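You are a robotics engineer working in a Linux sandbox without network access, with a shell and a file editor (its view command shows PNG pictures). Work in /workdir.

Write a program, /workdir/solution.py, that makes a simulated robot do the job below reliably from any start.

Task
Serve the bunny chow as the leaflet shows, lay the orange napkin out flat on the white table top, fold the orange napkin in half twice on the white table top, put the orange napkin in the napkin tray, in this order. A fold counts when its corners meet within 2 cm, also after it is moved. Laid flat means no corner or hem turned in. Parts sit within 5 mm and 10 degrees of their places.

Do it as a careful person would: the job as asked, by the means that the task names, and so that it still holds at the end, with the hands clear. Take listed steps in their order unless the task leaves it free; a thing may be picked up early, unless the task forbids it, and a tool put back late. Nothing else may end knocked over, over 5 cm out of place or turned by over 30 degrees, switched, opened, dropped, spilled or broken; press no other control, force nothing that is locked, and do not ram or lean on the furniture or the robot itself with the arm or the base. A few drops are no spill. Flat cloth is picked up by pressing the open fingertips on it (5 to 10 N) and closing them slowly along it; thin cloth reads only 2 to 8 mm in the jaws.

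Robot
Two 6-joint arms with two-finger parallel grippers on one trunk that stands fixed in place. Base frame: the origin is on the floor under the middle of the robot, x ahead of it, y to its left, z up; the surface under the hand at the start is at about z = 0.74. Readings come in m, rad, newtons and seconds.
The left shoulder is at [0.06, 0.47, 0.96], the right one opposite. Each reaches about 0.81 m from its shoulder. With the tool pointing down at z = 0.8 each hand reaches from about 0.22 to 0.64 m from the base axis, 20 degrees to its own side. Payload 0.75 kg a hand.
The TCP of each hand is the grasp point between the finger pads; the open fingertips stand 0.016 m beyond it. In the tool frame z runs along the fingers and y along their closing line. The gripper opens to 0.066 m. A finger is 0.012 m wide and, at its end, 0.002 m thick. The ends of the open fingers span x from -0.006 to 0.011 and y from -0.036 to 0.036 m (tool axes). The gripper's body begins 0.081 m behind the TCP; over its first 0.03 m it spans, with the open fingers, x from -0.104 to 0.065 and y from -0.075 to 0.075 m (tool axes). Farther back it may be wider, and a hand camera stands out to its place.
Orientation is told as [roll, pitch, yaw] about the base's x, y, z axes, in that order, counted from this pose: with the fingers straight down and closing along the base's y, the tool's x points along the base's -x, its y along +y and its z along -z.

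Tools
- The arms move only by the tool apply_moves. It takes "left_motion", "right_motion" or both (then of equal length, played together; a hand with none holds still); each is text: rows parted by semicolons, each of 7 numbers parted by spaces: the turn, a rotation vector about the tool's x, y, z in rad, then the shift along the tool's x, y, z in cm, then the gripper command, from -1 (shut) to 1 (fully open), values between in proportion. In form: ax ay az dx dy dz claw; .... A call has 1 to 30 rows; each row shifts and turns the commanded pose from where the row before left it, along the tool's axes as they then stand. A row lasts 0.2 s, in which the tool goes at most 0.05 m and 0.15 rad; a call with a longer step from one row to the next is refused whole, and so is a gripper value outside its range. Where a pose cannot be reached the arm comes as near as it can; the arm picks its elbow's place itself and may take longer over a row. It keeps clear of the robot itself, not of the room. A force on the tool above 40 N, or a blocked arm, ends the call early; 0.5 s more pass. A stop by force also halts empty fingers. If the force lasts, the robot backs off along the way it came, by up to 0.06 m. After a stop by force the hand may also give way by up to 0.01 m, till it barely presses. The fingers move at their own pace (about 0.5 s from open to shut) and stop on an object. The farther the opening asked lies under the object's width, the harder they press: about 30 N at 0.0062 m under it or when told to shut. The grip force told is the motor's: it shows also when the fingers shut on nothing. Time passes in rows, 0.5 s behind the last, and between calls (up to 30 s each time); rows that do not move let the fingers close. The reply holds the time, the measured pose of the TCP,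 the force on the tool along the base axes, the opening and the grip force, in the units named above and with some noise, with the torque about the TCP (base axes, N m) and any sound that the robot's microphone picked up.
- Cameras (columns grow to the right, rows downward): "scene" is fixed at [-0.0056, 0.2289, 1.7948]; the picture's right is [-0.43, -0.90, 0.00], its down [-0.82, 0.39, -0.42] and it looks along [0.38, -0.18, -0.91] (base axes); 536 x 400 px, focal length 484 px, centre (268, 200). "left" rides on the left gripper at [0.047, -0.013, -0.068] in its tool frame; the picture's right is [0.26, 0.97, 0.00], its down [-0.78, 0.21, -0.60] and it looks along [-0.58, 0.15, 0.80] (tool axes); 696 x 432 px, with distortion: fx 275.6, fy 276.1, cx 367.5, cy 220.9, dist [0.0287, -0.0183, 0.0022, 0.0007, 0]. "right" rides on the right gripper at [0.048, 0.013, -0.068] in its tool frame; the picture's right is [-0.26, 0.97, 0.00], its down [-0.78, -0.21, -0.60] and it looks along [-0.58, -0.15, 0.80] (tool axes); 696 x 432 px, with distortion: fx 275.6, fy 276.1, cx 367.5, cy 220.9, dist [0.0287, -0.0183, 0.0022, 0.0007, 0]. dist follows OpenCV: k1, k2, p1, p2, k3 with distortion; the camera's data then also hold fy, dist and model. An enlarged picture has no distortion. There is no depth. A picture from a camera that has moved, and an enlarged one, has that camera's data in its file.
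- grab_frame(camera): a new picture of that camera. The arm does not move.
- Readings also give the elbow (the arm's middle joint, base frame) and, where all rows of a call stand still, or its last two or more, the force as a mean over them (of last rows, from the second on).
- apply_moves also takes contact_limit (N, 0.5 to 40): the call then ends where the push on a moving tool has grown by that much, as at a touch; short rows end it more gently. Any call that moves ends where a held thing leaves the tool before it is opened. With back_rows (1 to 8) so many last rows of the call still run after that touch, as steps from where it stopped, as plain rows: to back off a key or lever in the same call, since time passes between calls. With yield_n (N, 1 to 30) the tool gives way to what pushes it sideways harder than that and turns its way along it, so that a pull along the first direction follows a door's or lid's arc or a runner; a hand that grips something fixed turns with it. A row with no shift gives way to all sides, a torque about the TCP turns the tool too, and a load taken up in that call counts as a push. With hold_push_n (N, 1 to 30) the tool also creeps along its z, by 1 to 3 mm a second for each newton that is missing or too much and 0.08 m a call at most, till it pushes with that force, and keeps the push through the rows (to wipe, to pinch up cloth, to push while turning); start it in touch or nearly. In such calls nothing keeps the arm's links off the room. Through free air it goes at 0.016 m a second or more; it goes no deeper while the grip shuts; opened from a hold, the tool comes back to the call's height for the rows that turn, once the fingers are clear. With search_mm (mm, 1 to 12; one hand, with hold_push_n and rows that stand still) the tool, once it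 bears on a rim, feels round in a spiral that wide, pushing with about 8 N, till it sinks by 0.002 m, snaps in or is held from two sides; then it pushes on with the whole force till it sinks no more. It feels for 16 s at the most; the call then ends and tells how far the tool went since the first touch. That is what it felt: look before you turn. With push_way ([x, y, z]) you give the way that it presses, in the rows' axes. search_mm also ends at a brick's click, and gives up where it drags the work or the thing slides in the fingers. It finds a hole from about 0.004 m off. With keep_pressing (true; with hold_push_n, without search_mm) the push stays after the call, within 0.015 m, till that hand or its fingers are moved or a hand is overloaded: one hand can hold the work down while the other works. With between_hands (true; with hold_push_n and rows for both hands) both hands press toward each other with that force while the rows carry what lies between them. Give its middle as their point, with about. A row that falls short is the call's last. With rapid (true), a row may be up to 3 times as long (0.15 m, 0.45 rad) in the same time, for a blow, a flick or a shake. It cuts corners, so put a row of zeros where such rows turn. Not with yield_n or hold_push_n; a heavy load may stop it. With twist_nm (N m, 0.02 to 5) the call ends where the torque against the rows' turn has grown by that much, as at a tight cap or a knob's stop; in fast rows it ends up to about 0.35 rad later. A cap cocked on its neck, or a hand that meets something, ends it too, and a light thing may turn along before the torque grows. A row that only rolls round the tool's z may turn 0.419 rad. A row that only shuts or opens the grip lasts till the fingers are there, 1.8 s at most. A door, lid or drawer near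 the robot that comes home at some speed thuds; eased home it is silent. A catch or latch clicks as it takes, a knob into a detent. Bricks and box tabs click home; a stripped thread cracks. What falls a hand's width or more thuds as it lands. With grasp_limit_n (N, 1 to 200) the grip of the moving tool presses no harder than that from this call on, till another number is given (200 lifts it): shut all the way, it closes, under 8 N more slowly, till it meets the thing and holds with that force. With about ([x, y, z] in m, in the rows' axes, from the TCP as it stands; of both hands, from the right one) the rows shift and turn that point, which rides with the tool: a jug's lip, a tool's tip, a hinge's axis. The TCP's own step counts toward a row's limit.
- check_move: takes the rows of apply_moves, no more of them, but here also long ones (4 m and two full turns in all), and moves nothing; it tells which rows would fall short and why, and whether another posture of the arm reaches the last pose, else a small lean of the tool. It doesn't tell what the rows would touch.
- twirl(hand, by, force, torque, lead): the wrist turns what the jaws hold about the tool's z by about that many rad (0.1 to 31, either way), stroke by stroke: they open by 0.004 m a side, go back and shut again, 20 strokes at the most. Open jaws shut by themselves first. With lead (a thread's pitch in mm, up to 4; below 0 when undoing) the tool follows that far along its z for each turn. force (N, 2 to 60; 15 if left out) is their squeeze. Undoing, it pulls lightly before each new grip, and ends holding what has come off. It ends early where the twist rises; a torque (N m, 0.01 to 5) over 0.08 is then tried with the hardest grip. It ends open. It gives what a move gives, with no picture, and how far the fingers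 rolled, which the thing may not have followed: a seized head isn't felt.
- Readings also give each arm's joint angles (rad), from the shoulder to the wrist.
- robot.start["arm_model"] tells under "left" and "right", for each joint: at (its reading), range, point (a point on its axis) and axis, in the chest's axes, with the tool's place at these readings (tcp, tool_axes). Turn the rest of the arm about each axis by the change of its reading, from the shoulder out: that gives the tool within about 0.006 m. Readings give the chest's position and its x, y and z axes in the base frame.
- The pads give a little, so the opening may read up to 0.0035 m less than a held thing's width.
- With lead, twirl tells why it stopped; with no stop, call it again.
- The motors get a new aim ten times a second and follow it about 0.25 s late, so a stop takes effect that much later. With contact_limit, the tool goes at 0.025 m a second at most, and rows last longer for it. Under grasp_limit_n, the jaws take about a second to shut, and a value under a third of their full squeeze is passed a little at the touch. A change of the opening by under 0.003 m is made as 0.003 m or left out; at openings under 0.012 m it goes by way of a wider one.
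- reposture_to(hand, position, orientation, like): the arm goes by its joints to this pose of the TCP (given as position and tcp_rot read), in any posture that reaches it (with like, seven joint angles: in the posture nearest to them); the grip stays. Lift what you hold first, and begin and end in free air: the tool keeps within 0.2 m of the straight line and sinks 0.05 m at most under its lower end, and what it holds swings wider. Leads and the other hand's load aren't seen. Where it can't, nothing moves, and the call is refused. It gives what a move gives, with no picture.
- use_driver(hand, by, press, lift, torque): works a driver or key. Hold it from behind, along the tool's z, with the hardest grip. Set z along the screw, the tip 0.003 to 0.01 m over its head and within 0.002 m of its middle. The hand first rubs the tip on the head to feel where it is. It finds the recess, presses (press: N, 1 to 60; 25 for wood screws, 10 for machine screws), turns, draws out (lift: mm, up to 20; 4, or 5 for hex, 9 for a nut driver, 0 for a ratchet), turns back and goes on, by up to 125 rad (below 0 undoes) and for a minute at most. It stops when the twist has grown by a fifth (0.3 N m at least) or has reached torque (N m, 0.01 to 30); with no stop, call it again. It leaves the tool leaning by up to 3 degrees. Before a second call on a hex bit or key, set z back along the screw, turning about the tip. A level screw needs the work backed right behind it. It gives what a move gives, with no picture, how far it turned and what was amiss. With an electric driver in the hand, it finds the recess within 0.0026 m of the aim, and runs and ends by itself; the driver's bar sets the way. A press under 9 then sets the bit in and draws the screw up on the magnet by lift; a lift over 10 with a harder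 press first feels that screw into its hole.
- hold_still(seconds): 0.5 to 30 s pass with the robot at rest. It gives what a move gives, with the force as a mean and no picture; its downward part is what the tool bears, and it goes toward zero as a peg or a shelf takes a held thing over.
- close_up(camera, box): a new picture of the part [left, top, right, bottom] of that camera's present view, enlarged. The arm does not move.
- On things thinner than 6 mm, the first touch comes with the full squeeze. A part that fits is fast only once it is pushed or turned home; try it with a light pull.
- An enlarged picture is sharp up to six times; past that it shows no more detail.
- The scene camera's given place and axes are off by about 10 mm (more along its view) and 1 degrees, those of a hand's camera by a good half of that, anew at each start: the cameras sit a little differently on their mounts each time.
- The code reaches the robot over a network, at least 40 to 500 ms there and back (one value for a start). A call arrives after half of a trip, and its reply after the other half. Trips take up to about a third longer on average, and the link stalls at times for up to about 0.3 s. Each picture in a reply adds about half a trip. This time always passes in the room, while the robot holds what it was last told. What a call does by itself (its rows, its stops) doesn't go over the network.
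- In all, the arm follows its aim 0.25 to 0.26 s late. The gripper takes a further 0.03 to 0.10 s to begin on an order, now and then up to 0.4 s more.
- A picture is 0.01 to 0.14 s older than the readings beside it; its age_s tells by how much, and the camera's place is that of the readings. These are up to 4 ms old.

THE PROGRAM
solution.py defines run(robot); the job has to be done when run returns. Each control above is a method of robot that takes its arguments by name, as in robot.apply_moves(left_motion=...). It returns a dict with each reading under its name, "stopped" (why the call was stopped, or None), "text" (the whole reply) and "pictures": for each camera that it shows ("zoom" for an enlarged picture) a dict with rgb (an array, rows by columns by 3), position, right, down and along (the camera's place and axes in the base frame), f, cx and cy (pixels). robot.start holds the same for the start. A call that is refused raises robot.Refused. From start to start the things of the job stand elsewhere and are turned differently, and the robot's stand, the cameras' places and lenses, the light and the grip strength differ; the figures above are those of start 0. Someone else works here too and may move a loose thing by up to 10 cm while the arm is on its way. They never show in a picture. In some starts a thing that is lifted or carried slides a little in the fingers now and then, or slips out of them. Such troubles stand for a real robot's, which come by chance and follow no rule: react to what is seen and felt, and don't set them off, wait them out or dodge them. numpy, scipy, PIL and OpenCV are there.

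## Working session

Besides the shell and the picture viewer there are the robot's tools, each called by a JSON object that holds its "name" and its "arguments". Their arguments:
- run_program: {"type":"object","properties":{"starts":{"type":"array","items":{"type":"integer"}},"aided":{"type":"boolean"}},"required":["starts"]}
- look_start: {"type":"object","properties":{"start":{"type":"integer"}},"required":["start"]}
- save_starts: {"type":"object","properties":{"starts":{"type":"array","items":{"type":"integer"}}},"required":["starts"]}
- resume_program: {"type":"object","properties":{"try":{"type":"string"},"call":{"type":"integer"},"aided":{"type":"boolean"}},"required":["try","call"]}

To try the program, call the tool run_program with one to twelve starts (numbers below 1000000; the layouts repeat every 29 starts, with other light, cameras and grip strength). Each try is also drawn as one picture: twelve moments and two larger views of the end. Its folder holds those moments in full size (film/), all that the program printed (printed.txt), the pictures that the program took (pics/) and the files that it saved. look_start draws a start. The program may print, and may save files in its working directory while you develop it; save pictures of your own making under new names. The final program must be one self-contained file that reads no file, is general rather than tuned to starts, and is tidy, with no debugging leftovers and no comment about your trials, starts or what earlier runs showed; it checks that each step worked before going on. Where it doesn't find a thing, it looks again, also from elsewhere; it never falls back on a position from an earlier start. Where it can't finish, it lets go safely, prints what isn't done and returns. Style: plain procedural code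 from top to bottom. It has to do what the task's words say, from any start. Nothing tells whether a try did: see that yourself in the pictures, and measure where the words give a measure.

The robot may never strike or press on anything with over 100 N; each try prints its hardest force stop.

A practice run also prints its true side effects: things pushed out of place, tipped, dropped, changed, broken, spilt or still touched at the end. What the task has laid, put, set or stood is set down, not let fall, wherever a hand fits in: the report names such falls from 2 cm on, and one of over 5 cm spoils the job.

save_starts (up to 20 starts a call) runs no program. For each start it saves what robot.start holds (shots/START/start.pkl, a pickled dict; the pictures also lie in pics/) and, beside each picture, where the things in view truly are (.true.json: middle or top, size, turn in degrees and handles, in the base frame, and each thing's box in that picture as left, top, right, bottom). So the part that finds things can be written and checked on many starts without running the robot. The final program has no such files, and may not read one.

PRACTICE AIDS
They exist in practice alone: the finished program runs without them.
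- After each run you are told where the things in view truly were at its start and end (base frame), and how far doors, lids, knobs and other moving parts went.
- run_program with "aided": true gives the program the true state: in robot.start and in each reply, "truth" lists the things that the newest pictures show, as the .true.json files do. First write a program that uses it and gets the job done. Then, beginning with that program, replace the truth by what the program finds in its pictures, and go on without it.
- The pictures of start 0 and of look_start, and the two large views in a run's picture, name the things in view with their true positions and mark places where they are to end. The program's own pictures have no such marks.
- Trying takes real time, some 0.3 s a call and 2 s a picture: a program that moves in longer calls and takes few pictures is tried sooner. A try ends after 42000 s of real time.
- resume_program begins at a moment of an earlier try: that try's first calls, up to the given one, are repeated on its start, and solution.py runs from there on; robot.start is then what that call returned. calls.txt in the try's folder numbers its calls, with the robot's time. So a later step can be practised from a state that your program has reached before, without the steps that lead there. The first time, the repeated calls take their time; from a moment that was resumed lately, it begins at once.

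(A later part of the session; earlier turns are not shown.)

{"name": "run_program", "arguments": {"starts": [54,55,56,57,58,59,60,61,62,63,64,65], "aided": true}}

```text
start 54: the program ran to its end; ended at 1329 s after 750 calls; force stops 0; side effects: none; picture: runs/174_start54/film.png
truly, at the start (base frame, m): serving board middle [0.289, -0.176, 0.748], turned -89.0 degrees; curry-filled loaf middle [0.386, -0.354, 0.77], turned 110.0 degrees; bread plug middle [0.429, -0.174, 0.752], turned 156.0 degrees; sambal spoon middle [0.498, -0.069, 0.746], turned 153.0 degrees; carrot sambal dish middle [0.518, -0.354, 0.756], turned 6.0 degrees; chutney dish middle [0.279, -0.461, 0.756], turned 32.0 degrees; raita dish middle [0.317, -0.02, 0.756], turned 10.0 degrees; orange napkin middle [0.383, 0.151, 0.762], its own corners [[0.359, 0.17, 0.74], [0.339, 0.112, 0.751], [0.432, 0.032, 0.741], [0.43, 0.231, 0.741]], 26% lying open; white table top top [0.506, 0.04, 0.74], turned -90.0 degrees; tray top [0.403, 0.452, 0.745], turned -67.0 degrees; napkin tray middle [0.403, 0.452, 0.754], turned -67.0 degrees
truly, at the end (base frame, m): serving board middle [0.289, -0.174, 0.748], turned -91.0 degrees; curry-filled loaf middle [0.289, -0.111, 0.779], turned 89.0 degrees; bread plug middle [0.288, -0.113, 0.812], turned 90.0 degrees; carrot sambal dish middle [0.339, -0.186, 0.765], turned -90.0 degrees; chutney dish middle [0.338, -0.25, 0.765], turned -58.0 degrees; raita dish middle [0.285, -0.218, 0.765], turned 81.0 degrees; orange napkin middle [0.4, 0.448, 0.748], its own corners [[0.363, 0.356, 0.756], [0.37, 0.356, 0.755], [0.369, 0.36, 0.752], [0.366, 0.363, 0.764]], 26% lying open; white table top top [0.506, 0.04, 0.74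], turned -90.0 degrees; tray top [0.403, 0.452, 0.745], turned -67.0 degrees; napkin tray middle [0.403, 0.452, 0.754], turned -67.0 degrees

start 55: the program ran to its end; ended at 1130 s after 753 calls; force stops 0; side effects: none; picture: runs/174_start55/film.png
truly, at the start (base frame, m): serving board middle [0.307, -0.17, 0.748], turned -96.0 degrees; curry-filled loaf middle [0.467, -0.093, 0.77], turned -87.0 degrees; bread plug middle [0.486, -0.264, 0.752], turned 175.0 degrees; sambal spoon middle [0.449, -0.476, 0.746], turned -169.0 degrees; carrot sambal dish middle [0.462, -0.183, 0.756], turned 118.0 degrees; chutney dish middle [0.464, 0.005, 0.756], turned 66.0 degrees; raita dish middle [0.339, -0.413, 0.756], turned -180.0 degrees; orange napkin middle [0.384, 0.179, 0.761], its own corners [[0.356, 0.202, 0.741], [0.325, 0.152, 0.766], [0.407, 0.047, 0.742], [0.441, 0.266, 0.748]], 31% lying open; white table top top [0.506, 0.04, 0.74], turned -90.0 degrees; tray top [0.311, 0.446, 0.745], turned -88.0 degrees; leaflet middle [0.713, -0.164, 0.873], turned -92.0 degrees
truly, at the end (base frame, m): serving board middle [0.308, -0.169, 0.748], turned -97.0 degrees; curry-filled loaf middle [0.315, -0.107, 0.779], turned 83.0 degrees; bread plug middle [0.314, -0.109, 0.812], turned -97.0 degrees; sambal spoon middle [0.248, -0.2, 0.755], turned -97.0 degrees; carrot sambal dish middle [0.356, -0.187, 0.765], turned 17.0 degrees; chutney dish middle [0.349, -0.25, 0.765], turned -33.0 degrees; raita dish middle [0.299, -0.213, 0.765], turned -159.0 degrees; orange napkin middle [0.423, 0.008, 0.743], its own corners [[0.533, -0.094, 0.741], [0.282, -0.039, 0.741], [0.285, -0.037, 0.742], [0.53, -0.089, 0.743]], 48% lying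 open; white table top top [0.506, 0.04, 0.74], turned -90.0 degrees; tray top [0.311, 0.446, 0.745], turned -88.0 degrees; napkin tray middle [0.311, 0.446, 0.754], turned -88.0 degrees

start 56: the program ran to its end; ended at 1760 s after 941 calls; force stops 0; side effects: none; picture: runs/174_start56/film.png
truly, at the start (base frame, m): serving board middle [0.277, -0.242, 0.748], turned -4.0 degrees; curry-filled loaf middle [0.487, -0.217, 0.77], turned 123.0 degrees; bread plug middle [0.509, -0.446, 0.752], turned -103.0 degrees; sambal spoon middle [0.379, -0.064, 0.746], turned -22.0 degrees; carrot sambal dish middle [0.319, -0.546, 0.756], turned 45.0 degrees; chutney dish middle [0.412, -0.399, 0.756], turned 138.0 degrees; raita dish middle [0.326, -0.409, 0.756], turned 163.0 degrees; orange napkin middle [0.408, 0.132, 0.759], its own corners [[0.385, 0.148, 0.74], [0.348, 0.087, 0.767], [0.454, 0.004, 0.741], [0.475, 0.211, 0.741]], 30% lying open; white table top top [0.456, -0.01, 0.74], turned -90.0 degrees; tray top [0.362, 0.382, 0.745], turned -80.0 degrees; leaflet middle [0.662, -0.172, 0.873], turned -92.0 degrees
truly, at the end (base frame, m): serving board middle [0.304, -0.239, 0.748], turned -4.0 degrees; curry-filled loaf middle [0.239, -0.236, 0.779], turned -4.0 degrees; bread plug middle [0.239, -0.235, 0.812], turned 177.0 degrees; sambal spoon middle [0.341, -0.298, 0.755], turned -4.0 degrees; carrot sambal dish middle [0.319, -0.19, 0.765], turned 55.0 degrees; chutney dish middle [0.383, -0.195, 0.765], turned 134.0 degrees; raita dish middle [0.347, -0.246, 0.765], turned -36.0 degrees; orange napkin middle [0.41, -0.013, 0.743], its own corners [[0.556, -0.034, 0.741], [0.31, -0.129, 0.741], [0.313, -0.129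, 0.741], [0.558, -0.03, 0.743]], 48% lying open; white table top top [0.456, -0.01, 0.74], turned -90.0 degrees; tray top [0.362, 0.382, 0.745], turned -80.0 degrees; napkin tray middle [0.362, 0.382, 0.754], turned -80.0 degrees

start 57: the program ran to its end; ended at 1207 s after 727 calls; force stops 0; side effects: none; picture: runs/174_start57/film.png
truly, at the start (base frame, m): serving board middle [0.245, -0.225, 0.748], turned -81.0 degrees; curry-filled loaf middle [0.487, -0.409, 0.77], turned 21.0 degrees; bread plug middle [0.398, -0.298, 0.752], turned 39.0 degrees; sambal spoon middle [0.42, -0.154, 0.746], turned 109.0 degrees; carrot sambal dish middle [0.228, -0.439, 0.756], turned -165.0 degrees; chutney dish middle [0.511, -0.301, 0.756], turned 32.0 degrees; raita dish middle [0.501, -0.161, 0.756], turned -27.0 degrees; orange napkin middle [0.323, 0.099, 0.759], its own corners [[0.299, 0.117, 0.74], [0.271, 0.044, 0.749], [0.338, -0.029, 0.741], [0.404, 0.162, 0.741]], 30% lying open; white table top top [0.456, -0.01, 0.74], turned -90.0 degrees; tray top [0.395, 0.43, 0.745], turned -99.0 degrees; leaflet middle [0.663, -0.126, 0.873], turned -90.0 degrees; napkin tray middle [0.395, 0.43, 0.754], turned -99.0 degrees
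truly, at the end (base frame, m): serving board middle [0.281, -0.224, 0.748], turned -83.0 degrees; curry-filled loaf middle [0.273, -0.162, 0.779], turned -83.0 degrees; bread plug middle [0.274, -0.163, 0.812], turned -82.0 degrees; sambal spoon middle [0.229, -0.271, 0.755], turned -83.0 degrees; carrot sambal dish middle [0.331, -0.229, 0.765], turned 126.0 degrees; chutney dish middle [0.34, -0.293, 0.765], turned -53.0 degrees; raita dish middle [0.283, -0.269, 0.765], turned -108.0 degrees; orange napkin middle [0.39, 0.424, 0.748], its own corners [[0.308, 0.363, 0.749], [0.31, 0.363, 0.748], [0.312, 0.368, 0.747], [0.314, 0.365, 0.75]], 27% lying open; white table top top [0.456, -0.01, 0.74], turned -90.0 degrees; tray top [0.395, 0.43, 0.745], turned -99.0 degrees; napkin tray middle [0.395, 0.43, 0.754], turned -99.0 degrees

start 58: the program ran to its end; ended at 1177 s after 678 calls; force stops 0; side effects: none; picture: runs/174_start58/film.png
truly, at the start (base frame, m): serving board middle [0.292, -0.208, 0.748], turned -93.0 degrees; curry-filled loaf middle [0.448, -0.098, 0.77], turned 59.0 degrees; bread plug middle [0.383, 0.008, 0.752], turned -14.0 degrees; sambal spoon middle [0.485, -0.198, 0.746], turned -155.0 degrees; carrot sambal dish middle [0.55, -0.083, 0.756], turned 143.0 degrees; chutney dish middle [0.382, -0.402, 0.756], turned -6.0 degrees; raita dish middle [0.277, -0.375, 0.756], turned -136.0 degrees; orange napkin middle [0.471, 0.186, 0.759], its own corners [[0.447, 0.205, 0.741], [0.422, 0.133, 0.749], [0.506, 0.051, 0.741], [0.531, 0.258, 0.743]], 28% lying open; tray top [0.389, 0.428, 0.745], turned -78.0 degrees; napkin tray middle [0.389, 0.428, 0.754], turned -78.0 degrees; leaflet middle [0.715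, -0.168, 0.873], turned -92.0 degrees
truly, at the end (base frame, m): serving board middle [0.295, -0.212, 0.748], turned -96.0 degrees; curry-filled loaf middle [0.302, -0.15, 0.779], turned -96.0 degrees; bread plug middle [0.302, -0.152, 0.812], turned 84.0 degrees; sambal spoon middle [0.234, -0.248, 0.755], turned -97.0 degrees; carrot sambal dish middle [0.343, -0.23, 0.765], turned 160.0 degrees; chutney dish middle [0.337, -0.293, 0.765], turned -99.0 degrees; raita dish middle [0.287, -0.256, 0.765], turned 160.0 degrees; orange napkin middle [0.383, 0.415, 0.748], its own corners [[0.334, 0.33, 0.747], [0.336, 0.326, 0.746], [0.332, 0.336, 0.746], [0.334, 0.331, 0.748]], 26% lying open; white table top top [0.506, 0.04, 0.74], turned -90.0 degrees; tray top [0.389, 0.428, 0.745], turned -78.0 degrees; napkin tray middle [0.389, 0.428, 0.754], turned -78.0 degrees

start 59: the program ran to its end; ended at 800 s after 435 calls; force stops 0; side effects: none; picture: runs/174_start59/film.png
truly, at the start (base frame, m): serving board middle [0.341, -0.168, 0.748], turned -96.0 degrees; curry-filled loaf middle [0.492, -0.443, 0.77], turned 79.0 degrees; bread plug middle [0.586, 0.037, 0.752], turned -86.0 degrees; sambal spoon middle [0.469, -0.121, 0.746], turned 88.0 degrees; carrot sambal dish middle [0.535, -0.325, 0.756], turned -18.0 degrees; chutney dish middle [0.553, -0.059, 0.756], turned -13.0 degrees; raita dish middle [0.334, -0.352, 0.756], turned 115.0 degrees; orange napkin middle [0.475, 0.188, 0.755], its own corners [[0.447, 0.202, 0.74], [0.418, 0.111, 0.76], [0.496, 0.051, 0.741], [0.566, 0.292, 0.741]], 38% lying open; white table top top [0.556, 0.04, 0.74], turned -90.0 degrees; tray top [0.38, 0.401, 0.745], turned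 -88.0 degrees; napkin tray middle [0.38, 0.401, 0.754], turned -88.0 degrees
truly, at the end (base frame, m): serving board middle [0.337, -0.168, 0.748], turned -96.0 degrees; curry-filled loaf middle [0.343, -0.103, 0.779], turned -96.0 degrees; bread plug middle [0.345, -0.104, 0.812], turned -97.0 degrees; sambal spoon middle [0.275, -0.201, 0.755], turned -98.0 degrees; carrot sambal dish middle [0.385, -0.185, 0.765], turned -82.0 degrees; chutney dish middle [0.378, -0.248, 0.765], turned -87.0 degrees; raita dish middle [0.328, -0.211, 0.765], turned 129.0 degrees; orange napkin middle [0.416, 0.143, 0.752], its own corners [[0.369, 0.001, 0.742], [0.572, 0.155, 0.741], [0.363, 0.207, 0.747], [0.418, 0.248, 0.741]], 41% lying open; white table top top [0.556, 0.04, 0.74], turned -90.0 degrees; tray top [0.38, 0.401, 0.745], turned -88.0 degrees; napkin tray middle [0.38, 0.401, 0.754], turned -88.0 degrees

start 60: the program ran to its end; ended at 1234 s after 693 calls; force stops 0; side effects: none; picture: runs/174_start60/film.png
truly, at the start (base frame, m): serving board middle [0.314, -0.221, 0.748], turned 91.0 degrees; curry-filled loaf middle [0.547, -0.224, 0.77], turned 0.0 degrees; bread plug middle [0.465, -0.168, 0.752], turned 75.0 degrees; sambal spoon middle [0.489, -0.012, 0.746], turned 53.0 degrees; carrot sambal dish middle [0.495, -0.325, 0.756], turned 16.0 degrees; chutney dish middle [0.372, -0.393, 0.756], turned 81.0 degrees; raita dish middle [0.533, -0.417, 0.756], turned -43.0 degrees; orange napkin middle [0.443, 0.174, 0.763], its own corners [[0.427, 0.206, 0.741], [0.385, 0.115, 0.762], [0.442, 0.046, 0.741], [0.521, 0.225, 0.744]], 27% lying open; white table top top [0.506, 0.04, 0.74], turned -90.0 degrees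; tray top [0.346, 0.463, 0.745], turned -79.0 degrees; napkin tray middle [0.346, 0.463, 0.754], turned -79.0 degrees
truly, at the end (base frame, m): serving board middle [0.312, -0.221, 0.748], turned 91.0 degrees; curry-filled loaf middle [0.312, -0.286, 0.779], turned 91.0 degrees; bread plug middle [0.311, -0.287, 0.812], turned 91.0 degrees; sambal spoon middle [0.366, -0.181, 0.755], turned 91.0 degrees; carrot sambal dish middle [0.261, -0.21, 0.765], turned -163.0 degrees; chutney dish middle [0.261, -0.146, 0.765], turned 167.0 degrees; raita dish middle [0.316, -0.178, 0.765], turned 136.0 degrees; orange napkin middle [0.349, 0.461, 0.75], its own corners [[0.301, 0.371, 0.746], [0.313, 0.373, 0.746], [0.309, 0.379, 0.746], [0.296, 0.377, 0.748]], 27% lying open; white table top top [0.506, 0.04, 0.74], turned -90.0 degrees; tray top [0.346, 0.463, 0.745], turned -79.0 degrees; napkin tray middle [0.346, 0.463, 0.754], turned -79.0 degrees

start 61: the program ran to its end; ended at 770 s after 424 calls; force stops 0; side effects: none; picture: runs/174_start61/film.png
truly, at the start (base frame, m): serving board middle [0.263, -0.196, 0.748], turned -91.0 degrees; curry-filled loaf middle [0.436, -0.282, 0.77], turned 85.0 degrees; bread plug middle [0.407, 0.0, 0.752], turned 158.0 degrees; sambal spoon middle [0.424, -0.1, 0.746], turned -175.0 degrees; carrot sambal dish middle [0.399, -0.385, 0.756], turned -76.0 degrees; chutney dish middle [0.389, -0.163, 0.756], turned 176.0 degrees; raita dish middle [0.343, -0.473, 0.756], turned 29.0 degrees; orange napkin middle [0.373, 0.183, 0.758], its own corners [[0.348, 0.197, 0.741], [0.331, 0.107, 0.746], [0.41, 0.06, 0.743], [0.429, 0.27, 0.741]], 30% lying open; white table top top [0.456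, 0.04, 0.74], turned -90.0 degrees; tray top [0.365, 0.44, 0.745], turned -117.0 degrees; leaflet middle [0.654, -0.123, 0.873], turned -88.0 degrees; napkin tray middle [0.365, 0.44, 0.754], turned -117.0 degrees
truly, at the end (base frame, m): serving board middle [0.281, -0.197, 0.748], turned -92.0 degrees; curry-filled loaf middle [0.282, -0.135, 0.779], turned -92.0 degrees; bread plug middle [0.284, -0.137, 0.812], turned -92.0 degrees; sambal spoon middle [0.225, -0.237, 0.755], turned -91.0 degrees; carrot sambal dish middle [0.33, -0.211, 0.765], turned -167.0 degrees; chutney dish middle [0.328, -0.275, 0.765], turned 84.0 degrees; raita dish middle [0.275, -0.242, 0.765], turned -61.0 degrees; orange napkin middle [0.335, 0.079, 0.751], its own corners [[0.297, 0.19, 0.741], [0.263, 0.091, 0.742], [0.286, 0.026, 0.746], [0.444, 0.079, 0.749]], 33% lying open; white table top top [0.456, 0.04, 0.74], turned -90.0 degrees; tray top [0.365, 0.44, 0.745], turned -117.0 degrees; napkin tray middle [0.365, 0.44, 0.754], turned -117.0 degrees

start 62: the program ran to its end; ended at 987 s after 644 calls; force stops 0; side effects: none; picture: runs/174_start62/film.png
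truly, at the start (base frame, m): serving board middle [0.306, -0.225, 0.748], turned -90.0 degrees; curry-filled loaf middle [0.489, -0.283, 0.77], turned -157.0 degrees; bread plug middle [0.54, -0.162, 0.752], turned 11.0 degrees; sambal spoon middle [0.498, -0.047, 0.746], turned 32.0 degrees; carrot sambal dish middle [0.386, -0.446, 0.756], turned -2.0 degrees; chutney dish middle [0.38, -0.026, 0.756], turned 93.0 degrees; raita dish middle [0.306, -0.435, 0.756], turned -119.0 degrees; orange napkin middle [0.464, 0.106, 0.757], its own corners [[0.443, 0.14, 0.74], [0.389, 0.057, 0.761], [0.429, -0.034, 0.742], [0.568, 0.156, 0.741]], 36% lying open; white table top top [0.506, -0.01, 0.74], turned -90.0 degrees; tray top [0.449, 0.347, 0.745], turned -73.0 degrees; leaflet middle [0.716, -0.152, 0.873], turned -88.0 degrees; napkin tray middle [0.449, 0.347, 0.754], turned -73.0 degrees
truly, at the end (base frame, m): serving board middle [0.298, -0.223, 0.748], turned -92.0 degrees; curry-filled loaf middle [0.299, -0.16, 0.779], turned 88.0 degrees; bread plug middle [0.298, -0.162, 0.812], turned -92.0 degrees; sambal spoon middle [0.241, -0.261, 0.755], turned -91.0 degrees; carrot sambal dish middle [0.347, -0.236, 0.765], turned -2.0 degrees; chutney dish middle [0.345, -0.3, 0.765], turned 4.0 degrees; raita dish middle [0.292, -0.266, 0.765], turned -165.0 degrees; orange napkin middle [0.446, 0.346, 0.748], its own corners [[0.402, 0.257, 0.747], [0.405, 0.255, 0.747], [0.404, 0.259, 0.746], [0.403, 0.259, 0.751]], 27% lying open; white table top top [0.506, -0.01, 0.74], turned -90.0 degrees; tray top [0.449, 0.347, 0.745], turned -73.0 degrees; napkin tray middle [0.449, 0.347, 0.754], turned -73.0 degrees

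start 63: the program ran to its end; ended at 980 s after 621 calls; force stops 0; side effects: none; picture: runs/174_start63/film.png
truly, at the start (base frame, m): serving board middle [0.328, -0.271, 0.748], turned -88.0 degrees; curry-filled loaf middle [0.518, -0.321, 0.77], turned -5.0 degrees; bread plug middle [0.603, -0.318, 0.752], turned -85.0 degrees; sambal spoon middle [0.504, -0.141, 0.746], turned 44.0 degrees; carrot sambal dish middle [0.59, -0.513, 0.756], turned 118.0 degrees; chutney dish middle [0.546, -0.425, 0.756], turned -122.0 degrees; raita dish middle [0.296, -0.529, 0.756], turned -164.0 degrees; orange napkin middle [0.461, 0.053, 0.763], its own corners [[0.442, 0.082, 0.74], [0.4, 0.023, 0.754], [0.485, -0.08, 0.741], [0.515, 0.132, 0.743]], 29% lying open; white table top top [0.556, -0.06, 0.74], turned -90.0 degrees; tray top [0.428, 0.373, 0.745], turned -123.0 degrees; leaflet middle [0.758, -0.249, 0.873], turned -88.0 degrees
truly, at the end (base frame, m): serving board middle [0.323, -0.281, 0.748], turned -88.0 degrees; curry-filled loaf middle [0.32, -0.218, 0.779], turned -88.0 degrees; bread plug middle [0.319, -0.217, 0.812], turned 93.0 degrees; sambal spoon middle [0.267, -0.323, 0.755], turned -90.0 degrees; carrot sambal dish middle [0.373, -0.291, 0.765], turned 59.0 degrees; chutney dish middle [0.375, -0.355, 0.765], turned 151.0 degrees; raita dish middle [0.32, -0.326, 0.765], turned 122.0 degrees; orange napkin middle [0.414, 0.371, 0.748], its own corners [[0.318, 0.349, 0.748], [0.316, 0.349, 0.747], [0.318, 0.352, 0.746], [0.324, 0.349, 0.753]], 27% lying open; white table top top [0.556, -0.06, 0.74], turned -90.0 degrees; tray top [0.428, 0.373, 0.745], turned -123.0 degrees; napkin tray middle [0.428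, 0.373, 0.754], turned -123.0 degrees

start 64: the program ran to its end; ended at 1784 s after 939 calls; force stops 0; side effects: none; picture: runs/174_start64/film.png
truly, at the start (base frame, m): serving board middle [0.414, -0.07, 0.748], turned 92.0 degrees; curry-filled loaf middle [0.53, -0.282, 0.77], turned -60.0 degrees; bread plug middle [0.368, -0.308, 0.752], turned -123.0 degrees; sambal spoon middle [0.584, 0.023, 0.746], turned -19.0 degrees; carrot sambal dish middle [0.627, -0.193, 0.756], turned 151.0 degrees; chutney dish middle [0.568, -0.091, 0.756], turned -96.0 degrees; raita dish middle [0.609, -0.384, 0.756], turned -33.0 degrees; orange napkin middle [0.559, 0.23, 0.759], its own corners [[0.536, 0.255, 0.74], [0.564, 0.155, 0.746], [0.599, 0.095, 0.741], [0.62, 0.304, 0.741]], 29% lying open; white table top top [0.606, 0.09, 0.74], turned -90.0 degrees; tray top [0.493, 0.513, 0.745], turned -94.0 degrees
truly, at the end (base frame, m): serving board middle [0.417, -0.07, 0.748], turned 93.0 degrees; curry-filled loaf middle [0.418, -0.135, 0.779], turned -87.0 degrees; bread plug middle [0.417, -0.135, 0.812], turned -86.0 degrees; sambal spoon middle [0.47, -0.028, 0.755], turned 93.0 degrees; carrot sambal dish middle [0.366, -0.062, 0.765], turned -139.0 degrees; chutney dish middle [0.363, 0.002, 0.765], turned -23.0 degrees; raita dish middle [0.418, -0.027, 0.765], turned -56.0 degrees; orange napkin middle [0.381, 0.106, 0.74], its own corners [[0.524, 0.047, 0.741], [0.26, 0.024, 0.708], [0.264, 0.018, 0.734], [0.514, 0.051, 0.754]], 46% lying open; white table top top [0.606, 0.09, 0.74], turned -90.0 degrees; tray top [0.493, 0.513, 0.745], turned -94.0 degrees; napkin tray middle [0.493, 0.513, 0.754], turned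 -94.0 degrees
solution.py:1947: RuntimeWarning: Mean of empty slice
  paleness = ndimage.gaussian_filter1d(np.nan_to_num(paleness - np.nanmean(paleness)).mean(1), 2.0)
solution.py:1947: RuntimeWarning: Mean of empty slice.
  paleness = ndimage.gaussian_filter1d(np.nan_to_num(paleness - np.nanmean(paleness)).mean(1), 2.0)
  ret = um.true_divide(

start 65: the program ran to its end; ended at 1321 s after 753 calls; force stops 0; side effects: none; picture: runs/174_start65/film.png
truly, at the start (base frame, m): serving board middle [0.313, -0.077, 0.748], turned -88.0 degrees; curry-filled loaf middle [0.487, -0.305, 0.77], turned 133.0 degrees; bread plug middle [0.468, -0.171, 0.752], turned 114.0 degrees; sambal spoon middle [0.52, 0.07, 0.746], turned -166.0 degrees; carrot sambal dish middle [0.25, -0.242, 0.756], turned 104.0 degrees; chutney dish middle [0.539, -0.024, 0.756], turned 35.0 degrees; raita dish middle [0.341, -0.259, 0.756], turned -174.0 degrees; orange napkin middle [0.385, 0.293, 0.76], its own corners [[0.371, 0.318, 0.741], [0.307, 0.247, 0.74], [0.362, 0.182, 0.741], [0.507, 0.354, 0.741]], 33% lying open; white table top top [0.506, 0.14, 0.74], turned -90.0 degrees; tray top [0.343, 0.558, 0.745], turned -71.0 degrees; leaflet middle [0.715, -0.024, 0.873], turned -91.0 degrees
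truly, at the end (base frame, m): serving board middle [0.317, -0.075, 0.748], turned -87.0 degrees; curry-filled loaf middle [0.312, -0.013, 0.779], turned -87.0 degrees; bread plug middle [0.312, -0.015, 0.812], turned -87.0 degrees; sambal spoon middle [0.265, -0.117, 0.755], turned -84.0 degrees; carrot sambal dish middle [0.367, -0.084, 0.765], turned 19.0 degrees; chutney dish middle [0.371, -0.148, 0.765], turned 100.0 degrees; raita dish middle [0.316, -0.12, 0.765], turned -125.0 degrees; orange napkin middle [0.344, 0.547, 0.748], its own corners [[0.302, 0.471, 0.763], [0.306, 0.455, 0.748], [0.303, 0.46, 0.747], [0.309, 0.462, 0.757]], 26% lying open; white table top top [0.506, 0.14, 0.74], turned -90.0 degrees; tray top [0.343, 0.558, 0.745], turned -71.0 degrees; napkin tray middle [0.343, 0.558, 0.754], turned -71.0 degrees
```

```bash
cd /workdir; for s in 54 55 56 57 58 59 60 61 62 63 64 65; do echo "== $s"; grep -E "VARIANT|LIFTED|CHECK|^F2|^TRAY|^BESIDE|Not done" runs/174_start$s/dev.txt | cut -c1-140 | tr '\n' '|' | sed -e 's/|LIFTED 2/ /g' -e 's/|/\n/g' -e 's/VARIANT //g' -e 's/ c3 [^\n]*//g'; done
```

```text
== 54
LIFTED 1 seen [[113, 122], [117, 111]] true [109 118 114 114] [ 25  13 -14 -19] h [43, 46] [0.0017, 0.0017] True
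   CHECK 2 ok true 14
C 1  seen [[122, 118], [123, 125]] true [118 121 121 142] [-4 -9 -6  1] h [44, 41] [0.0024, 0.0017] False
A 2  seen [[120, 119], [120, 123]] true [115 121 108 126] [ -5 -10 -14 -11] h [45, 44] [0.0019, 0.0019] True
C 3  seen [[117, 122], [122, 122]] true [117 119 117 120] [ -5 -10 -13 -21] h [45, 44] [0.0019, 0.0048] True
   CHECK 4 ok true 22
F2 max 22 rel 4,-5,-10 7,3,-10 -4,15,-13
BESIDE max 21 rel 4,-5,-10 7,2,-11 -3,14,-15
TRAY max 13 rel 5,-6,-8 8,1,-9 4,1,-12
== 55
LIFTED 1 seen [[115, 123], [118, 115]] true [119 111 117 116] [ 19  26 -25 -14] h [46, 46] [0.0018, 0.0018] True
   CHECK 2 ok true 6
A 1  seen [[125, 129], [138, 130]] true [122 119 139 130] [-18  -9  -9  -8] h [45, 44] [0.0018, 0.0017] False
B 2  seen [[128, 128], [141, 135]] true [122 120 142 135] [-20 -10  -8  -7] h [44, 45] [0.0018, 0.0017] False
C 3  seen [[131, 133], [128, 123]] true [124 103 129 120] [-20 -24 -20 -18] h [47, 49] [0.0017, 0.0097] False
C 4  seen [[125, 128], [131, 117]] true [120 104 132 104] [-16 -25 -11 -30] h [46, 46] [0.0015, 0.009] False
C 5  seen [[127, 127], [120, 123]] true [ 98 120 121 117] [-29  -2 -20 -12] h [41, 43] [0.0018, 0.0029] False
C 6  seen [[124, 125], [123, 130]] true [106 122 125 121] [-31  -9 -21 -17] h [46, 45] [0.0022, 0.0094] False
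Not done: second fold, napkin in the tray
== 56
LIFTED 1 seen [[116, 117], [117, 119]] true [116 117 115 113] [ 23  27 -28 -25] h [45, 46] [0.0019, 0.0019] True
   CHECK 2 ok true 6
B 1  seen [[126, 120], [139, 126]] true [123 119 143 123] [-15 -20   2 -19] h [44, 45] [0.0026, 0.0019] False
C 2  seen [[125, 121], [135, 126]] true [120 121 139 123] [-14 -14  -2 -14] h [44, 43] [0.0048, 0.0019] False
C 3
C 4
C 5
C 6
Not done: second fold, napkin in the tray
== 57
LIFTED 1 seen [[116, 115], [118, 116]] true [118 112 120 114] [ 19  18 -17 -12] h [45, 46] [0.002, 0.0017] True
   CHECK 2 ok true 4
C 1  seen [[118, 115], [120, 119]] true [118 112 122 114] [-12 -21 -14 -23] h [48, 44] [0.0022, 0.0031] True
A 2  seen [[123, 119], [122, 121]] true [119 114 121 114] [-20 -18 -24 -23] h [44, 42] [0.0048, 0.0028] True
C 3  seen [[119, 115], [121, 125]] true [121 117 123 114] [-13 -13 -16 -17] h [44, 44] [0.0025, 0.0031] True
   CHECK 4 ok true 13
F2 max 13 rel 0,-6,-2 -2,-2,-3 -12,-3,-2
BESIDE max 11 rel 1,-6,-2 -1,-2,-3 -10,-3,-2
TRAY max 7 rel 3,-6,-1 3,-4,-2 -3,-2,-3
== 58
LIFTED 1 seen [[113, 115], [118, 115]] true [110 121 119 111] [ 12   9 -23 -28] h [46, 42] [0.0018, 0.0021] True
   CHECK 2 ok true 5
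A 1  seen [[119, 119], [120, 120]] true [119 114 123 114] [-18 -35 -20 -33] h [45, 43] [0.0042, 0.0029] True
B 2  seen [[117, 118], [117, 121]] true [115 116 120 113] [-15 -35 -19 -37] h [44, 46] [0.0039, 0.0031] True
C 3  seen [[119, 116], [116, 124]] true [115 121 120 115] [-20 -26 -23 -29] h [45, 45] [0.0029, 0.0049] True
   CHECK 4 ok true 17
F2 max 17 rel 0,3,-1 3,9,-1 -14,7,-1
BESIDE max 17 rel 0,2,-1 3,9,-1 -14,7,-1
TRAY max 11 rel 1,0,-1 5,1,-2 -5,-1,-2
== 59
Not done: napkin laid flat, first fold, second fold, napkin in the tray
== 60
LIFTED 1 seen [[115, 122], [117, 115]] true [118 120 119 113] [ 21  17 -22 -26] h [45, 46] [0.0017, 0.002] True
   CHECK 2 ok true 6
C 1  seen [[121, 123], [122, 118]] true [117 111 119 115] [-25 -29 -27 -28] h [45, 43] [0.0017, 0.0025] True
A 2  seen [[118, 125], [122, 126]] true [118 118 124 125] [-16 -21 -14 -18] h [45, 43] [0.0017, 0.0017] True
C 3  seen [[122, 129], [128, 138]] true [123 119 124 140] [-22 -19 -21  -1] h [45, 44] [0.002, 0.0017] False
C 4  seen [[117, 123], [121, 119]] true [119 113 118 117] [-23 -26 -25 -22] h [45, 45] [0.0017, 0.0025] True
   CHECK 4 ok true 17
F2 max 17 rel 1,1,-2 3,17,-2 -4,14,-2
BESIDE max 17 rel 1,1,-2 3,17,-2 -5,16,-2
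TRAY max 18 rel 7,3,-2 9,15,-2 2,13,-2
== 61
Not done: napkin laid flat, first fold, second fold, napkin in the tray
== 62
LIFTED 1 seen [[115, 119], [116, 117]] true [117 120 119 113] [ 21  16 -22 -26] h [44, 44] [0.0017, 0.0017] True
   CHECK 2 ok true 3
B 1  seen [[122, 119], [130, 118]] true [121 117 131 133] [-14 -16  -8  -6] h [48, 46] [0.0025, 0.0017] False
C 2  seen [[121, 116], [120, 117]] true [116 112 121 118] [-17 -20 -18 -19] h [45, 44] [0.0044, 0.004] True
C 3  seen [[119, 118], [122, 115]] true [120 115 123 116] [-11 -14 -13 -15] h [44, 42] [0.0036, 0.0049] True
   CHECK 4 ok true 11
F2 max 11 rel 0,-2,-4 3,2,-4 -8,0,-4
BESIDE max 10 rel 1,-1,-3 4,2,-4 -6,0,-4
TRAY max 6 rel 2,-2,-4 4,1,-4 0,1,-5
== 63
LIFTED 1 seen [[115, 120], [118, 120]] true [116 114 121 116] [ 17  11 -26 -26] h [45, 41] [0.0017, 0.0017] True
   CHECK 2 ok true 8
C 1  seen [[119, 118], [125, 118]] true [123 111 126 115] [-23 -24 -22 -26] h [47, 46] [0.0024, 0.0031] True
A 2  seen [[122, 121], [124, 119]] true [122 112 120 113] [-23 -18 -27 -24] h [45, 45] [0.0054, 0.0048] True
C 3  seen [[121, 120], [121, 118]] true [119 110 117 114] [-24 -18 -27 -23] h [44, 46] [0.0048, 0.0051] True
   CHECK 4 ok true 13
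F2 max 13 rel 3,-6,-9 5,-6,-11 -2,-7,-11
BESIDE max 14 rel 3,-5,-8 5,-6,-11 -2,-7,-11
TRAY max 10 rel 3,-5,-5 4,-7,-6 1,-7,-7
== 64
LIFTED 1 seen [[111, 116], [117, 109]] true [115 107 120 101] [ 19  11 -18 -14] h [43, 45] [0.0018, 0.0018] False
LIFTED 1 seen [[115, 118], [118, 116]] true [118 107 122 115] [ 22  11 -20 -18] h [43, 43] [0.0018, 0.0018] True
   CHECK 2 ok true 17
A 1  seen [[122, 119], [132, 130]] true [124 107 135 130] [-15 -12  -8  -6] h [46, 45] [0.0038, 0.0018] False
B 2  seen [[124, 120], [137, 126]] true [124 110 140 125] [-18  -6  -7  -6] h [41, 45] [0.0042, 0.0018] False
C 3  seen [[126, 119], [139, 124]] true [121 112 143 119] [-13  -9   3 -13] h [44, 46] [0.0053, 0.0018] False
C 4  seen [[126, 118], [139, 124]] true [122 111 142 121] [-13  -8   1 -10] h [46, 45] [0.0024, 0.0018] False
C 5  seen [[159, 120], [159, 117]] true [123 100 135 102] [-20 -26 -14 -36] h [45, 45] [0.0021, 0.0024] False
C 6  seen [[158, 125], [159, 139]] true [ 87 127 110 143] [ 24 -61  49 -66] h [45, 44] [0.0024, 0.0018] False
Not done: second fold, napkin in the tray
== 65
LIFTED 1 seen [[115, 118], [118, 119]] true [110 111 115 119] [ 10   1 -28 -25] h [44, 45] [0.0018, 0.0018] True
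   CHECK 2 ok true 6
B 1  seen [[116, 122], [122, 124]] true [115 121 120 120] [-23 -33 -25 -34] h [44, 43] [0.0024, 0.0024] True
C 2  seen [[119, 118], [121, 125]] true [113 123 115 122] [-18 -24 -24 -25] h [46, 43] [0.0045, 0.0046] True
C 3  seen [[119, 118], [122, 124]] true [114 123 116 122] [-21 -23 -27 -24] h [45, 44] [0.0024, 0.0045] True
   CHECK 4 ok true 25
F2 max 25 rel -10,-3,9 8,-6,-8 -2,-8,-8
BESIDE max 26 rel -11,-4,10 9,-6,-8 -1,-9,-8
TRAY max 22 rel -11,-3,6 6,-5,-9 0,-6,-10
```

```bash
cd /workdir; for s in 55 56 64 57; do echo "== $s"; sed -n '/CHECK 2/,$p' runs/174_start$s/dev.txt | grep -vE "checkpoint|pull|TRUE" | sed -e 's/^FOLD 2.*//' -e 's/\[ */[/g' -e 's/  */ /g' | cut -c1-170 | awk '/VARIANT/{n++} n<=('$s'==57?1:3)' ; done
```

```text
== 55
 CHECK 2 ok true 6
STRIP share 0.480 [0.86 0.81 0.96 0.41] [142. 142. 299. 301.] 2>1: -6,-2,0 3>0: -4,-3,2 | z 2 top 9 

VARIANT A 1
 middle left ahead 2 taken 0 hem 3 score 0.53
 middle right ahead 4 taken 0 hem 2 score 0.60
 touch [0 -1 4] 7N 43 loose [12] gap [(0.0018, 33)] 0 [4]
 left U 1 L -1 shift -0/-0 y 22,19 top 18
 left up 4 U 1 L -1 shift -0/-0 y 22,19 top 18
 middle right ahead 0 taken 4 hem 9 score 0.59
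 touch [1 3 4] 8N 38 loose [13] gap [(0.0017, 33)] 0 [4]
 pinched U 31 L 9 shift 2/7 y 9,15 top 20
LIFTED 2 seen [[125, 129], [138, 130]] true [122 119 139 130] [-18 -9 -9 -8] h [45, 44] [0.0018, 0.0017] False
STRIP share 0.473 [0.87 0.76 0.98 0.62] [140. 146. 295. 296.] 1>2: 6,0,-1 0>2: -289,3,-2 3>2: -289,-2,0 | z 3 top 11 max 295

VARIANT B 2
 middle left ahead 3 taken 6 hem 6 score 0.47
 middle right ahead 2 taken 4 hem 0 score 0.64
 touch [1 -1 4] 6N 36 loose [12] gap [(0.0018, 33)] 0 [4]
 left U 3 L 2 shift 0/1 y 23,12 top 19
 left up 13 U 4 L 2 shift -0/1 y 23,13 top 24
 middle right ahead -1 taken 10 hem 9 score 0.52
 touch [1 1 4] 6N 32 loose [12] gap [(0.0017, 33)] 0 [7]
 pinched U 21 L 6 shift 3/3 y 10,11 top 27
LIFTED 2 seen [[128, 128], [141, 135]] true [122 120 142 135] [-20 -10 -8 -7] h [44, 45] [0.0018, 0.0017] False
STRIP share 0.468 [0.79 0.63 0.99 0.75] [142. 144. 290. 298.] 1>2: 4,-2,0 0>2: -292,10,-1 3>2: -284,6,1 | z 2 top 12 max 296

VARIANT C 3
 middle left ahead 0 taken 6 hem 8 score 0.50
 middle right ahead -3 taken 4 hem -1 score 0.54
 touch [2 -4 4] 7N 37 loose [12] gap [(0.0017, 33)] 0 [4]
 left U 0 L 1 shift 1/1 y 14,10 top 19
 left up 12 U -0 L 2 shift 0/0 y 13,14 top 24
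 touch [3 2 4] 7N 66 loose [56] seeded U 9 L 11 shift 4/4 y 8,15 top 28
 touch [0 1 4] 6N 42 loose [13] gap [(0.0097, 33)] 0 [6]
 pinched U 37 L 36 shift -6/-3 y -0,-13 top 30
LIFTED 2 seen [[131, 133], [128, 123]] true [124 103 129 120] [-20 -24 -20 -18] h [47, 49] [0.0017, 0.0097] False
STRIP share 0.439 [0.65 0.68 0.97 0.32] [140. 151. 262. 276.] 1>2: -1,2,-1 0>2: -262,20,-1 3>2: -274,8,0 | z 2 top 20 max 274
STRIP share 0.485 [0.62 0.7 0.93 0.32] [139. 142. 301. 308.] 1>2: 3,-1,-1 0>2: -281,42,-1 3>2: -293,33,1 | z 2 top 10 max 298

== 56
 CHECK 2 ok true 6
STRIP share 0.473 [0.84 0.78 0.92 0.82] [144. 144. 297. 301.] 2>1: -4,-1,1 3>0: -5,1,2 | z 1 top 8 

VARIANT B 1
 middle left ahead 1 taken 0 hem 7 score 0.46
 middle right ahead 4 taken 0 hem 1 score 0.63
 touch [1 -1 3] 8N 43 loose [12] gap [(0.0026, 33)] 0 [4]
 left U 3 L 1 shift 0/1 y 17,14 top 17
 left up 15 U 2 L 0 shift -0/1 y 17,15 top 28
 middle right ahead 0 taken 4 hem 1 score 0.54
 touch [0 1 4] 6N 38 loose [13] gap [(0.0019, 33)] 0 [4]
 pinched U 35 L 14 shift 0/-5 y -0,-1 top 32
LIFTED 2 seen [[126, 120], [139, 126]] true [123 119 143 123] [-15 -20 2 -19] h [44, 45] [0.0026, 0.0019] False
STRIP share 0.472 [0.83 0.68 0.5 0.76] [136. 144. 292. 298.] 1>2: 12,-7,-1 0>2: -284,6,-1 3>2: -286,4,1 | z 2 top 14 max 298

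VARIANT C 2
 middle left ahead 0 taken 6 hem 6 score 0.42
 middle right ahead 5 taken 6 hem -4 score 0.58
 touch [1 -1 3] 8N 37 loose [14] gap [(0.0052, 4)] 2 [4]
 left U 3 L 3 shift -0/-0 y 11,13 top 19
 left up 12 U 3 L 4 shift 0/-1 y 11,14 top 24
 touch [0 2 4] 6N 66 loose [57] seeded U 12 L 12 shift 4/4 y 6,17 top 28
 middle right ahead 0 taken 22 hem 1 score 0.53
 touch [0 0 4] 7N 22 loose [13] gap [(0.0019, 33)] 0 [5]
 pinched U 20 L 11 shift 0/-1 y 4,6 top 30
LIFTED 2 seen [[125, 121], [135, 126]] true [120 121 139 123] [-14 -14 -2 -14] h [44, 43] [0.0048, 0.0019] False
STRIP share 0.450 [0.77 0.82 0.4 0.44] [139. 141. 275. 289.] 1>2: -13,9,0 0>2: -277,-21,0 3>2: -285,-29,2 | z 1 top 16 max 287
STRIP share 0.475 [0.81 0.79 0.46 0.6 ] [141. 145. 295. 296.] 1>2: -13,7,0 0>2: -286,-44,0 3>2: -290,-49,2 | z 1 top 15 max 294

VARIANT C 3
 middle left ahead 0 taken 2 hem 4 score 0.48
 middle right ahead 3 taken 0 hem 2 score 0.59
 touch [0 -2 3] 6N 41 loose [13] gap [(0.0037, 9)] 0 [4]
 left U 4 L 2 shift 1/-0 y 9,8 top 21
 left up 14 U 5 L 3 shift 1/0 y 9,8 top 27
 touch [0 1 4] 6N 66 loose [57] seeded U 17 L 13 shift 0/-1 y 6,4 top 30
 middle right ahead -4 taken 24 hem -8 score 0.44
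 touch [1 4 6] 8N 22 loose [14] gap [(0.0, 23)] 0 [6]
 pinched U 23 L 15 shift -5/-8 y 7,-6 top 33
STRIP share 0.461 [0.84 0.82 0.66 0.64] [145. 146. 276. 294.] 1>2: -1,1,0 0>2: -271,-10,0 3>2: -274,-13,2 | z 1 top 15 max 275
STRIP share 0.477 [0.8 0.72 0.73 0.66] [145. 145. 297. 297.] 1>2: -2,1,0 0>2: -291,-23,0 3>2: -295,-27,2 | z 1 top 7 max 296

== 64
 CHECK 2 ok true 17
STRIP share 0.478 [0.79 0.84 0.88 0.81] [144. 144. 299. 303.] 2>1: -1,0,1 3>0: 10,-2,14 | z 1 top 15 

VARIANT A 1
 middle left ahead -1 taken 2 hem 1 score 0.53
 middle right ahead 0 taken 0 hem 4 score 0.63
 touch [1 0 2] 6N 41 loose [13] gap [(0.0038, 3)] 0 [3]
 left U 2 L 2 shift 1/1 y 13,10 top 17
 left up 3 U 2 L 2 shift 1/1 y 13,10 top 17
 middle right ahead 0 taken 4 hem -2 score 0.56
 touch [1 2 4] 8N 38 loose [14] gap [(0.0018, 26)] 0 [3]
 pinched U 32 L 11 shift -2/-0 y 1,-1 top 21
LIFTED 2 seen [[122, 119], [132, 130]] true [124 107 135 130] [-15 -12 -8 -6] h [46, 45] [0.0038, 0.0018] False
STRIP share 0.463 [0.81 0.71 0.67 0.78] [142. 142. 271. 305.] 1>2: 8,-6,1 0>2: -282,41,0 3>2: -278,34,13 | z 1 top 18 max 294
STRIP share 0.476 [0.75 0.67 0.76 0.81] [142. 142. 287. 307.] 1>2: 8,-6,0 0>2: -286,36,0 3>2: -284,28,14 | z 1 top 15 max 297

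VARIANT B 2
 middle left ahead -2 taken 12 hem 5 score 0.50
 middle right ahead 4 taken 2 hem -4 score 0.63
 touch [-1 0 2] 7N 30 loose [13] gap [(0.0042, 5)] 2 [3]
 left U 4 L 3 shift -1/-0 y 8,11 top 17
 left up 12 U 4 L 3 shift -1/-0 y 8,11 top 26
 middle right ahead -1 taken 8 hem 1 score 0.57
 touch [1 -1 3] 7N 34 loose [13] gap [(0.0018, 26)] 0 [4]
 pinched U 28 L 10 shift -3/-2 y 3,1 top 30
LIFTED 2 seen [[124, 120], [137, 126]] true [124 110 140 125] [-18 -6 -7 -6] h [41, 45] [0.0042, 0.0018] False
STRIP share 0.445 [0.75 0.8 0.56 0.72] [136. 142. 274. 278.] 1>2: 18,-8,0 0>2: -250,-10,0 3>2: -248,-20,14 | z 1 top 22 max 267
STRIP share 0.478 [0.79 0.81 0.61 0.72] [134. 140. 292. 304.] 1>2: 21,-10,0 0>2: -270,-34,0 3>2: -269,-43,14 | z 1 top 15 max 292

VARIANT C 3
 middle left ahead -1 taken 6 hem -1 score 0.52
 middle right ahead 8 taken 8 hem -3 score 0.51
 touch [2 -1 2] 6N 37 loose [14] gap [(0.0053, 4)] 2 [3]
 left U -2 L -2 shift -0/1 y 15,8 top 17
 left up 14 U 0 L 0 shift -1/-0 y 15,13 top 27
 touch [0 0 4] 7N 66 loose [56] seeded U 7 L 7 shift -2/-1 y 12,11 top 31
 middle right ahead -5 taken 24 hem -3 score 0.38
 touch [0 1 4] 7N 22 loose [14] gap [(0.0018, 26)] 0 [4]
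 pinched U 14 L 9 shift -3/-2 y 8,4 top 34
LIFTED 2 seen [[126, 119], [139, 124]] true [121 112 143 119] [-13 -9 3 -13] h [44, 46] [0.0053, 0.0018] False
STRIP share 0.445 [0.76 0.78 0.38 0.73] [138. 142. 276. 278.] 1>2: 13,-8,0 0>2: -253,13,0 3>2: -249,5,14 | z 1 top 24 max 266
STRIP share 0.473 [0.78 0.7 0.42 0.75] [136. 144. 290. 292.] 1>2: 15,-10,0 0>2: -268,-1,0 3>2: -265,-8,14 | z 1 top 19 max 283

== 57
 CHECK 2 ok true 4
STRIP share 0.478 [0.8 0.79 0.93 0.67] [144. 144. 297. 299.] 2>1: -3,-1,1 3>0: 0,-1,1 | z 1 top 10 

VARIANT C 1
 middle left ahead 0 taken 2 hem 2 score 0.55
 middle right ahead 1 taken 0 hem 2 score 0.68
 touch [1 -1 2] 8N 41 loose [12] gap [(0.0022, 33)] 0 [2]
 left U 6 L 5 shift -0/0 y 14,12 top 17
 left up 14 U 7 L 6 shift -1/-0 y 14,14 top 28
 touch [1 1 3] 7N 66 loose [56] seeded U 15 L 13 shift 1/2 y 11,15 top 31
 middle right ahead -3 taken 20 hem -1 score 0.51
 touch [2 3 3] 9N 21 loose [13] gap [(0.0031, 33)] 0 [4]
 pinched U 30 L 28 shift -3/-2 y 9,3 top 34
LIFTED 2 seen [[118, 115], [120, 119]] true [118 112 122 114] [-12 -21 -14 -23] h [48, 44] [0.0022, 0.0031] True
STRIP share 0.451 [0.78 0.81 0.89 0.69] [144. 147. 266. 296.] 1>2: 4,3,-1 0>2: -285,52,-1 3>2: -284,49,0 | z 2 top 15 max 294
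STRIP share 0.469 [0.88 0.84 0.92 0.73] [146. 149. 282. 298.] 1>2: 3,4,-1 0>2: -293,36,-1 3>2: -293,32,0 | z 2 top 14 max 298
STRIP share 0.481 [0.8 0.81 0.95 0.73] [146. 146. 297. 299.] 1>2: 2,4,-1 0>2: -290,50,-1 3>2: -290,47,0 | z 2 top 9 max 296
```

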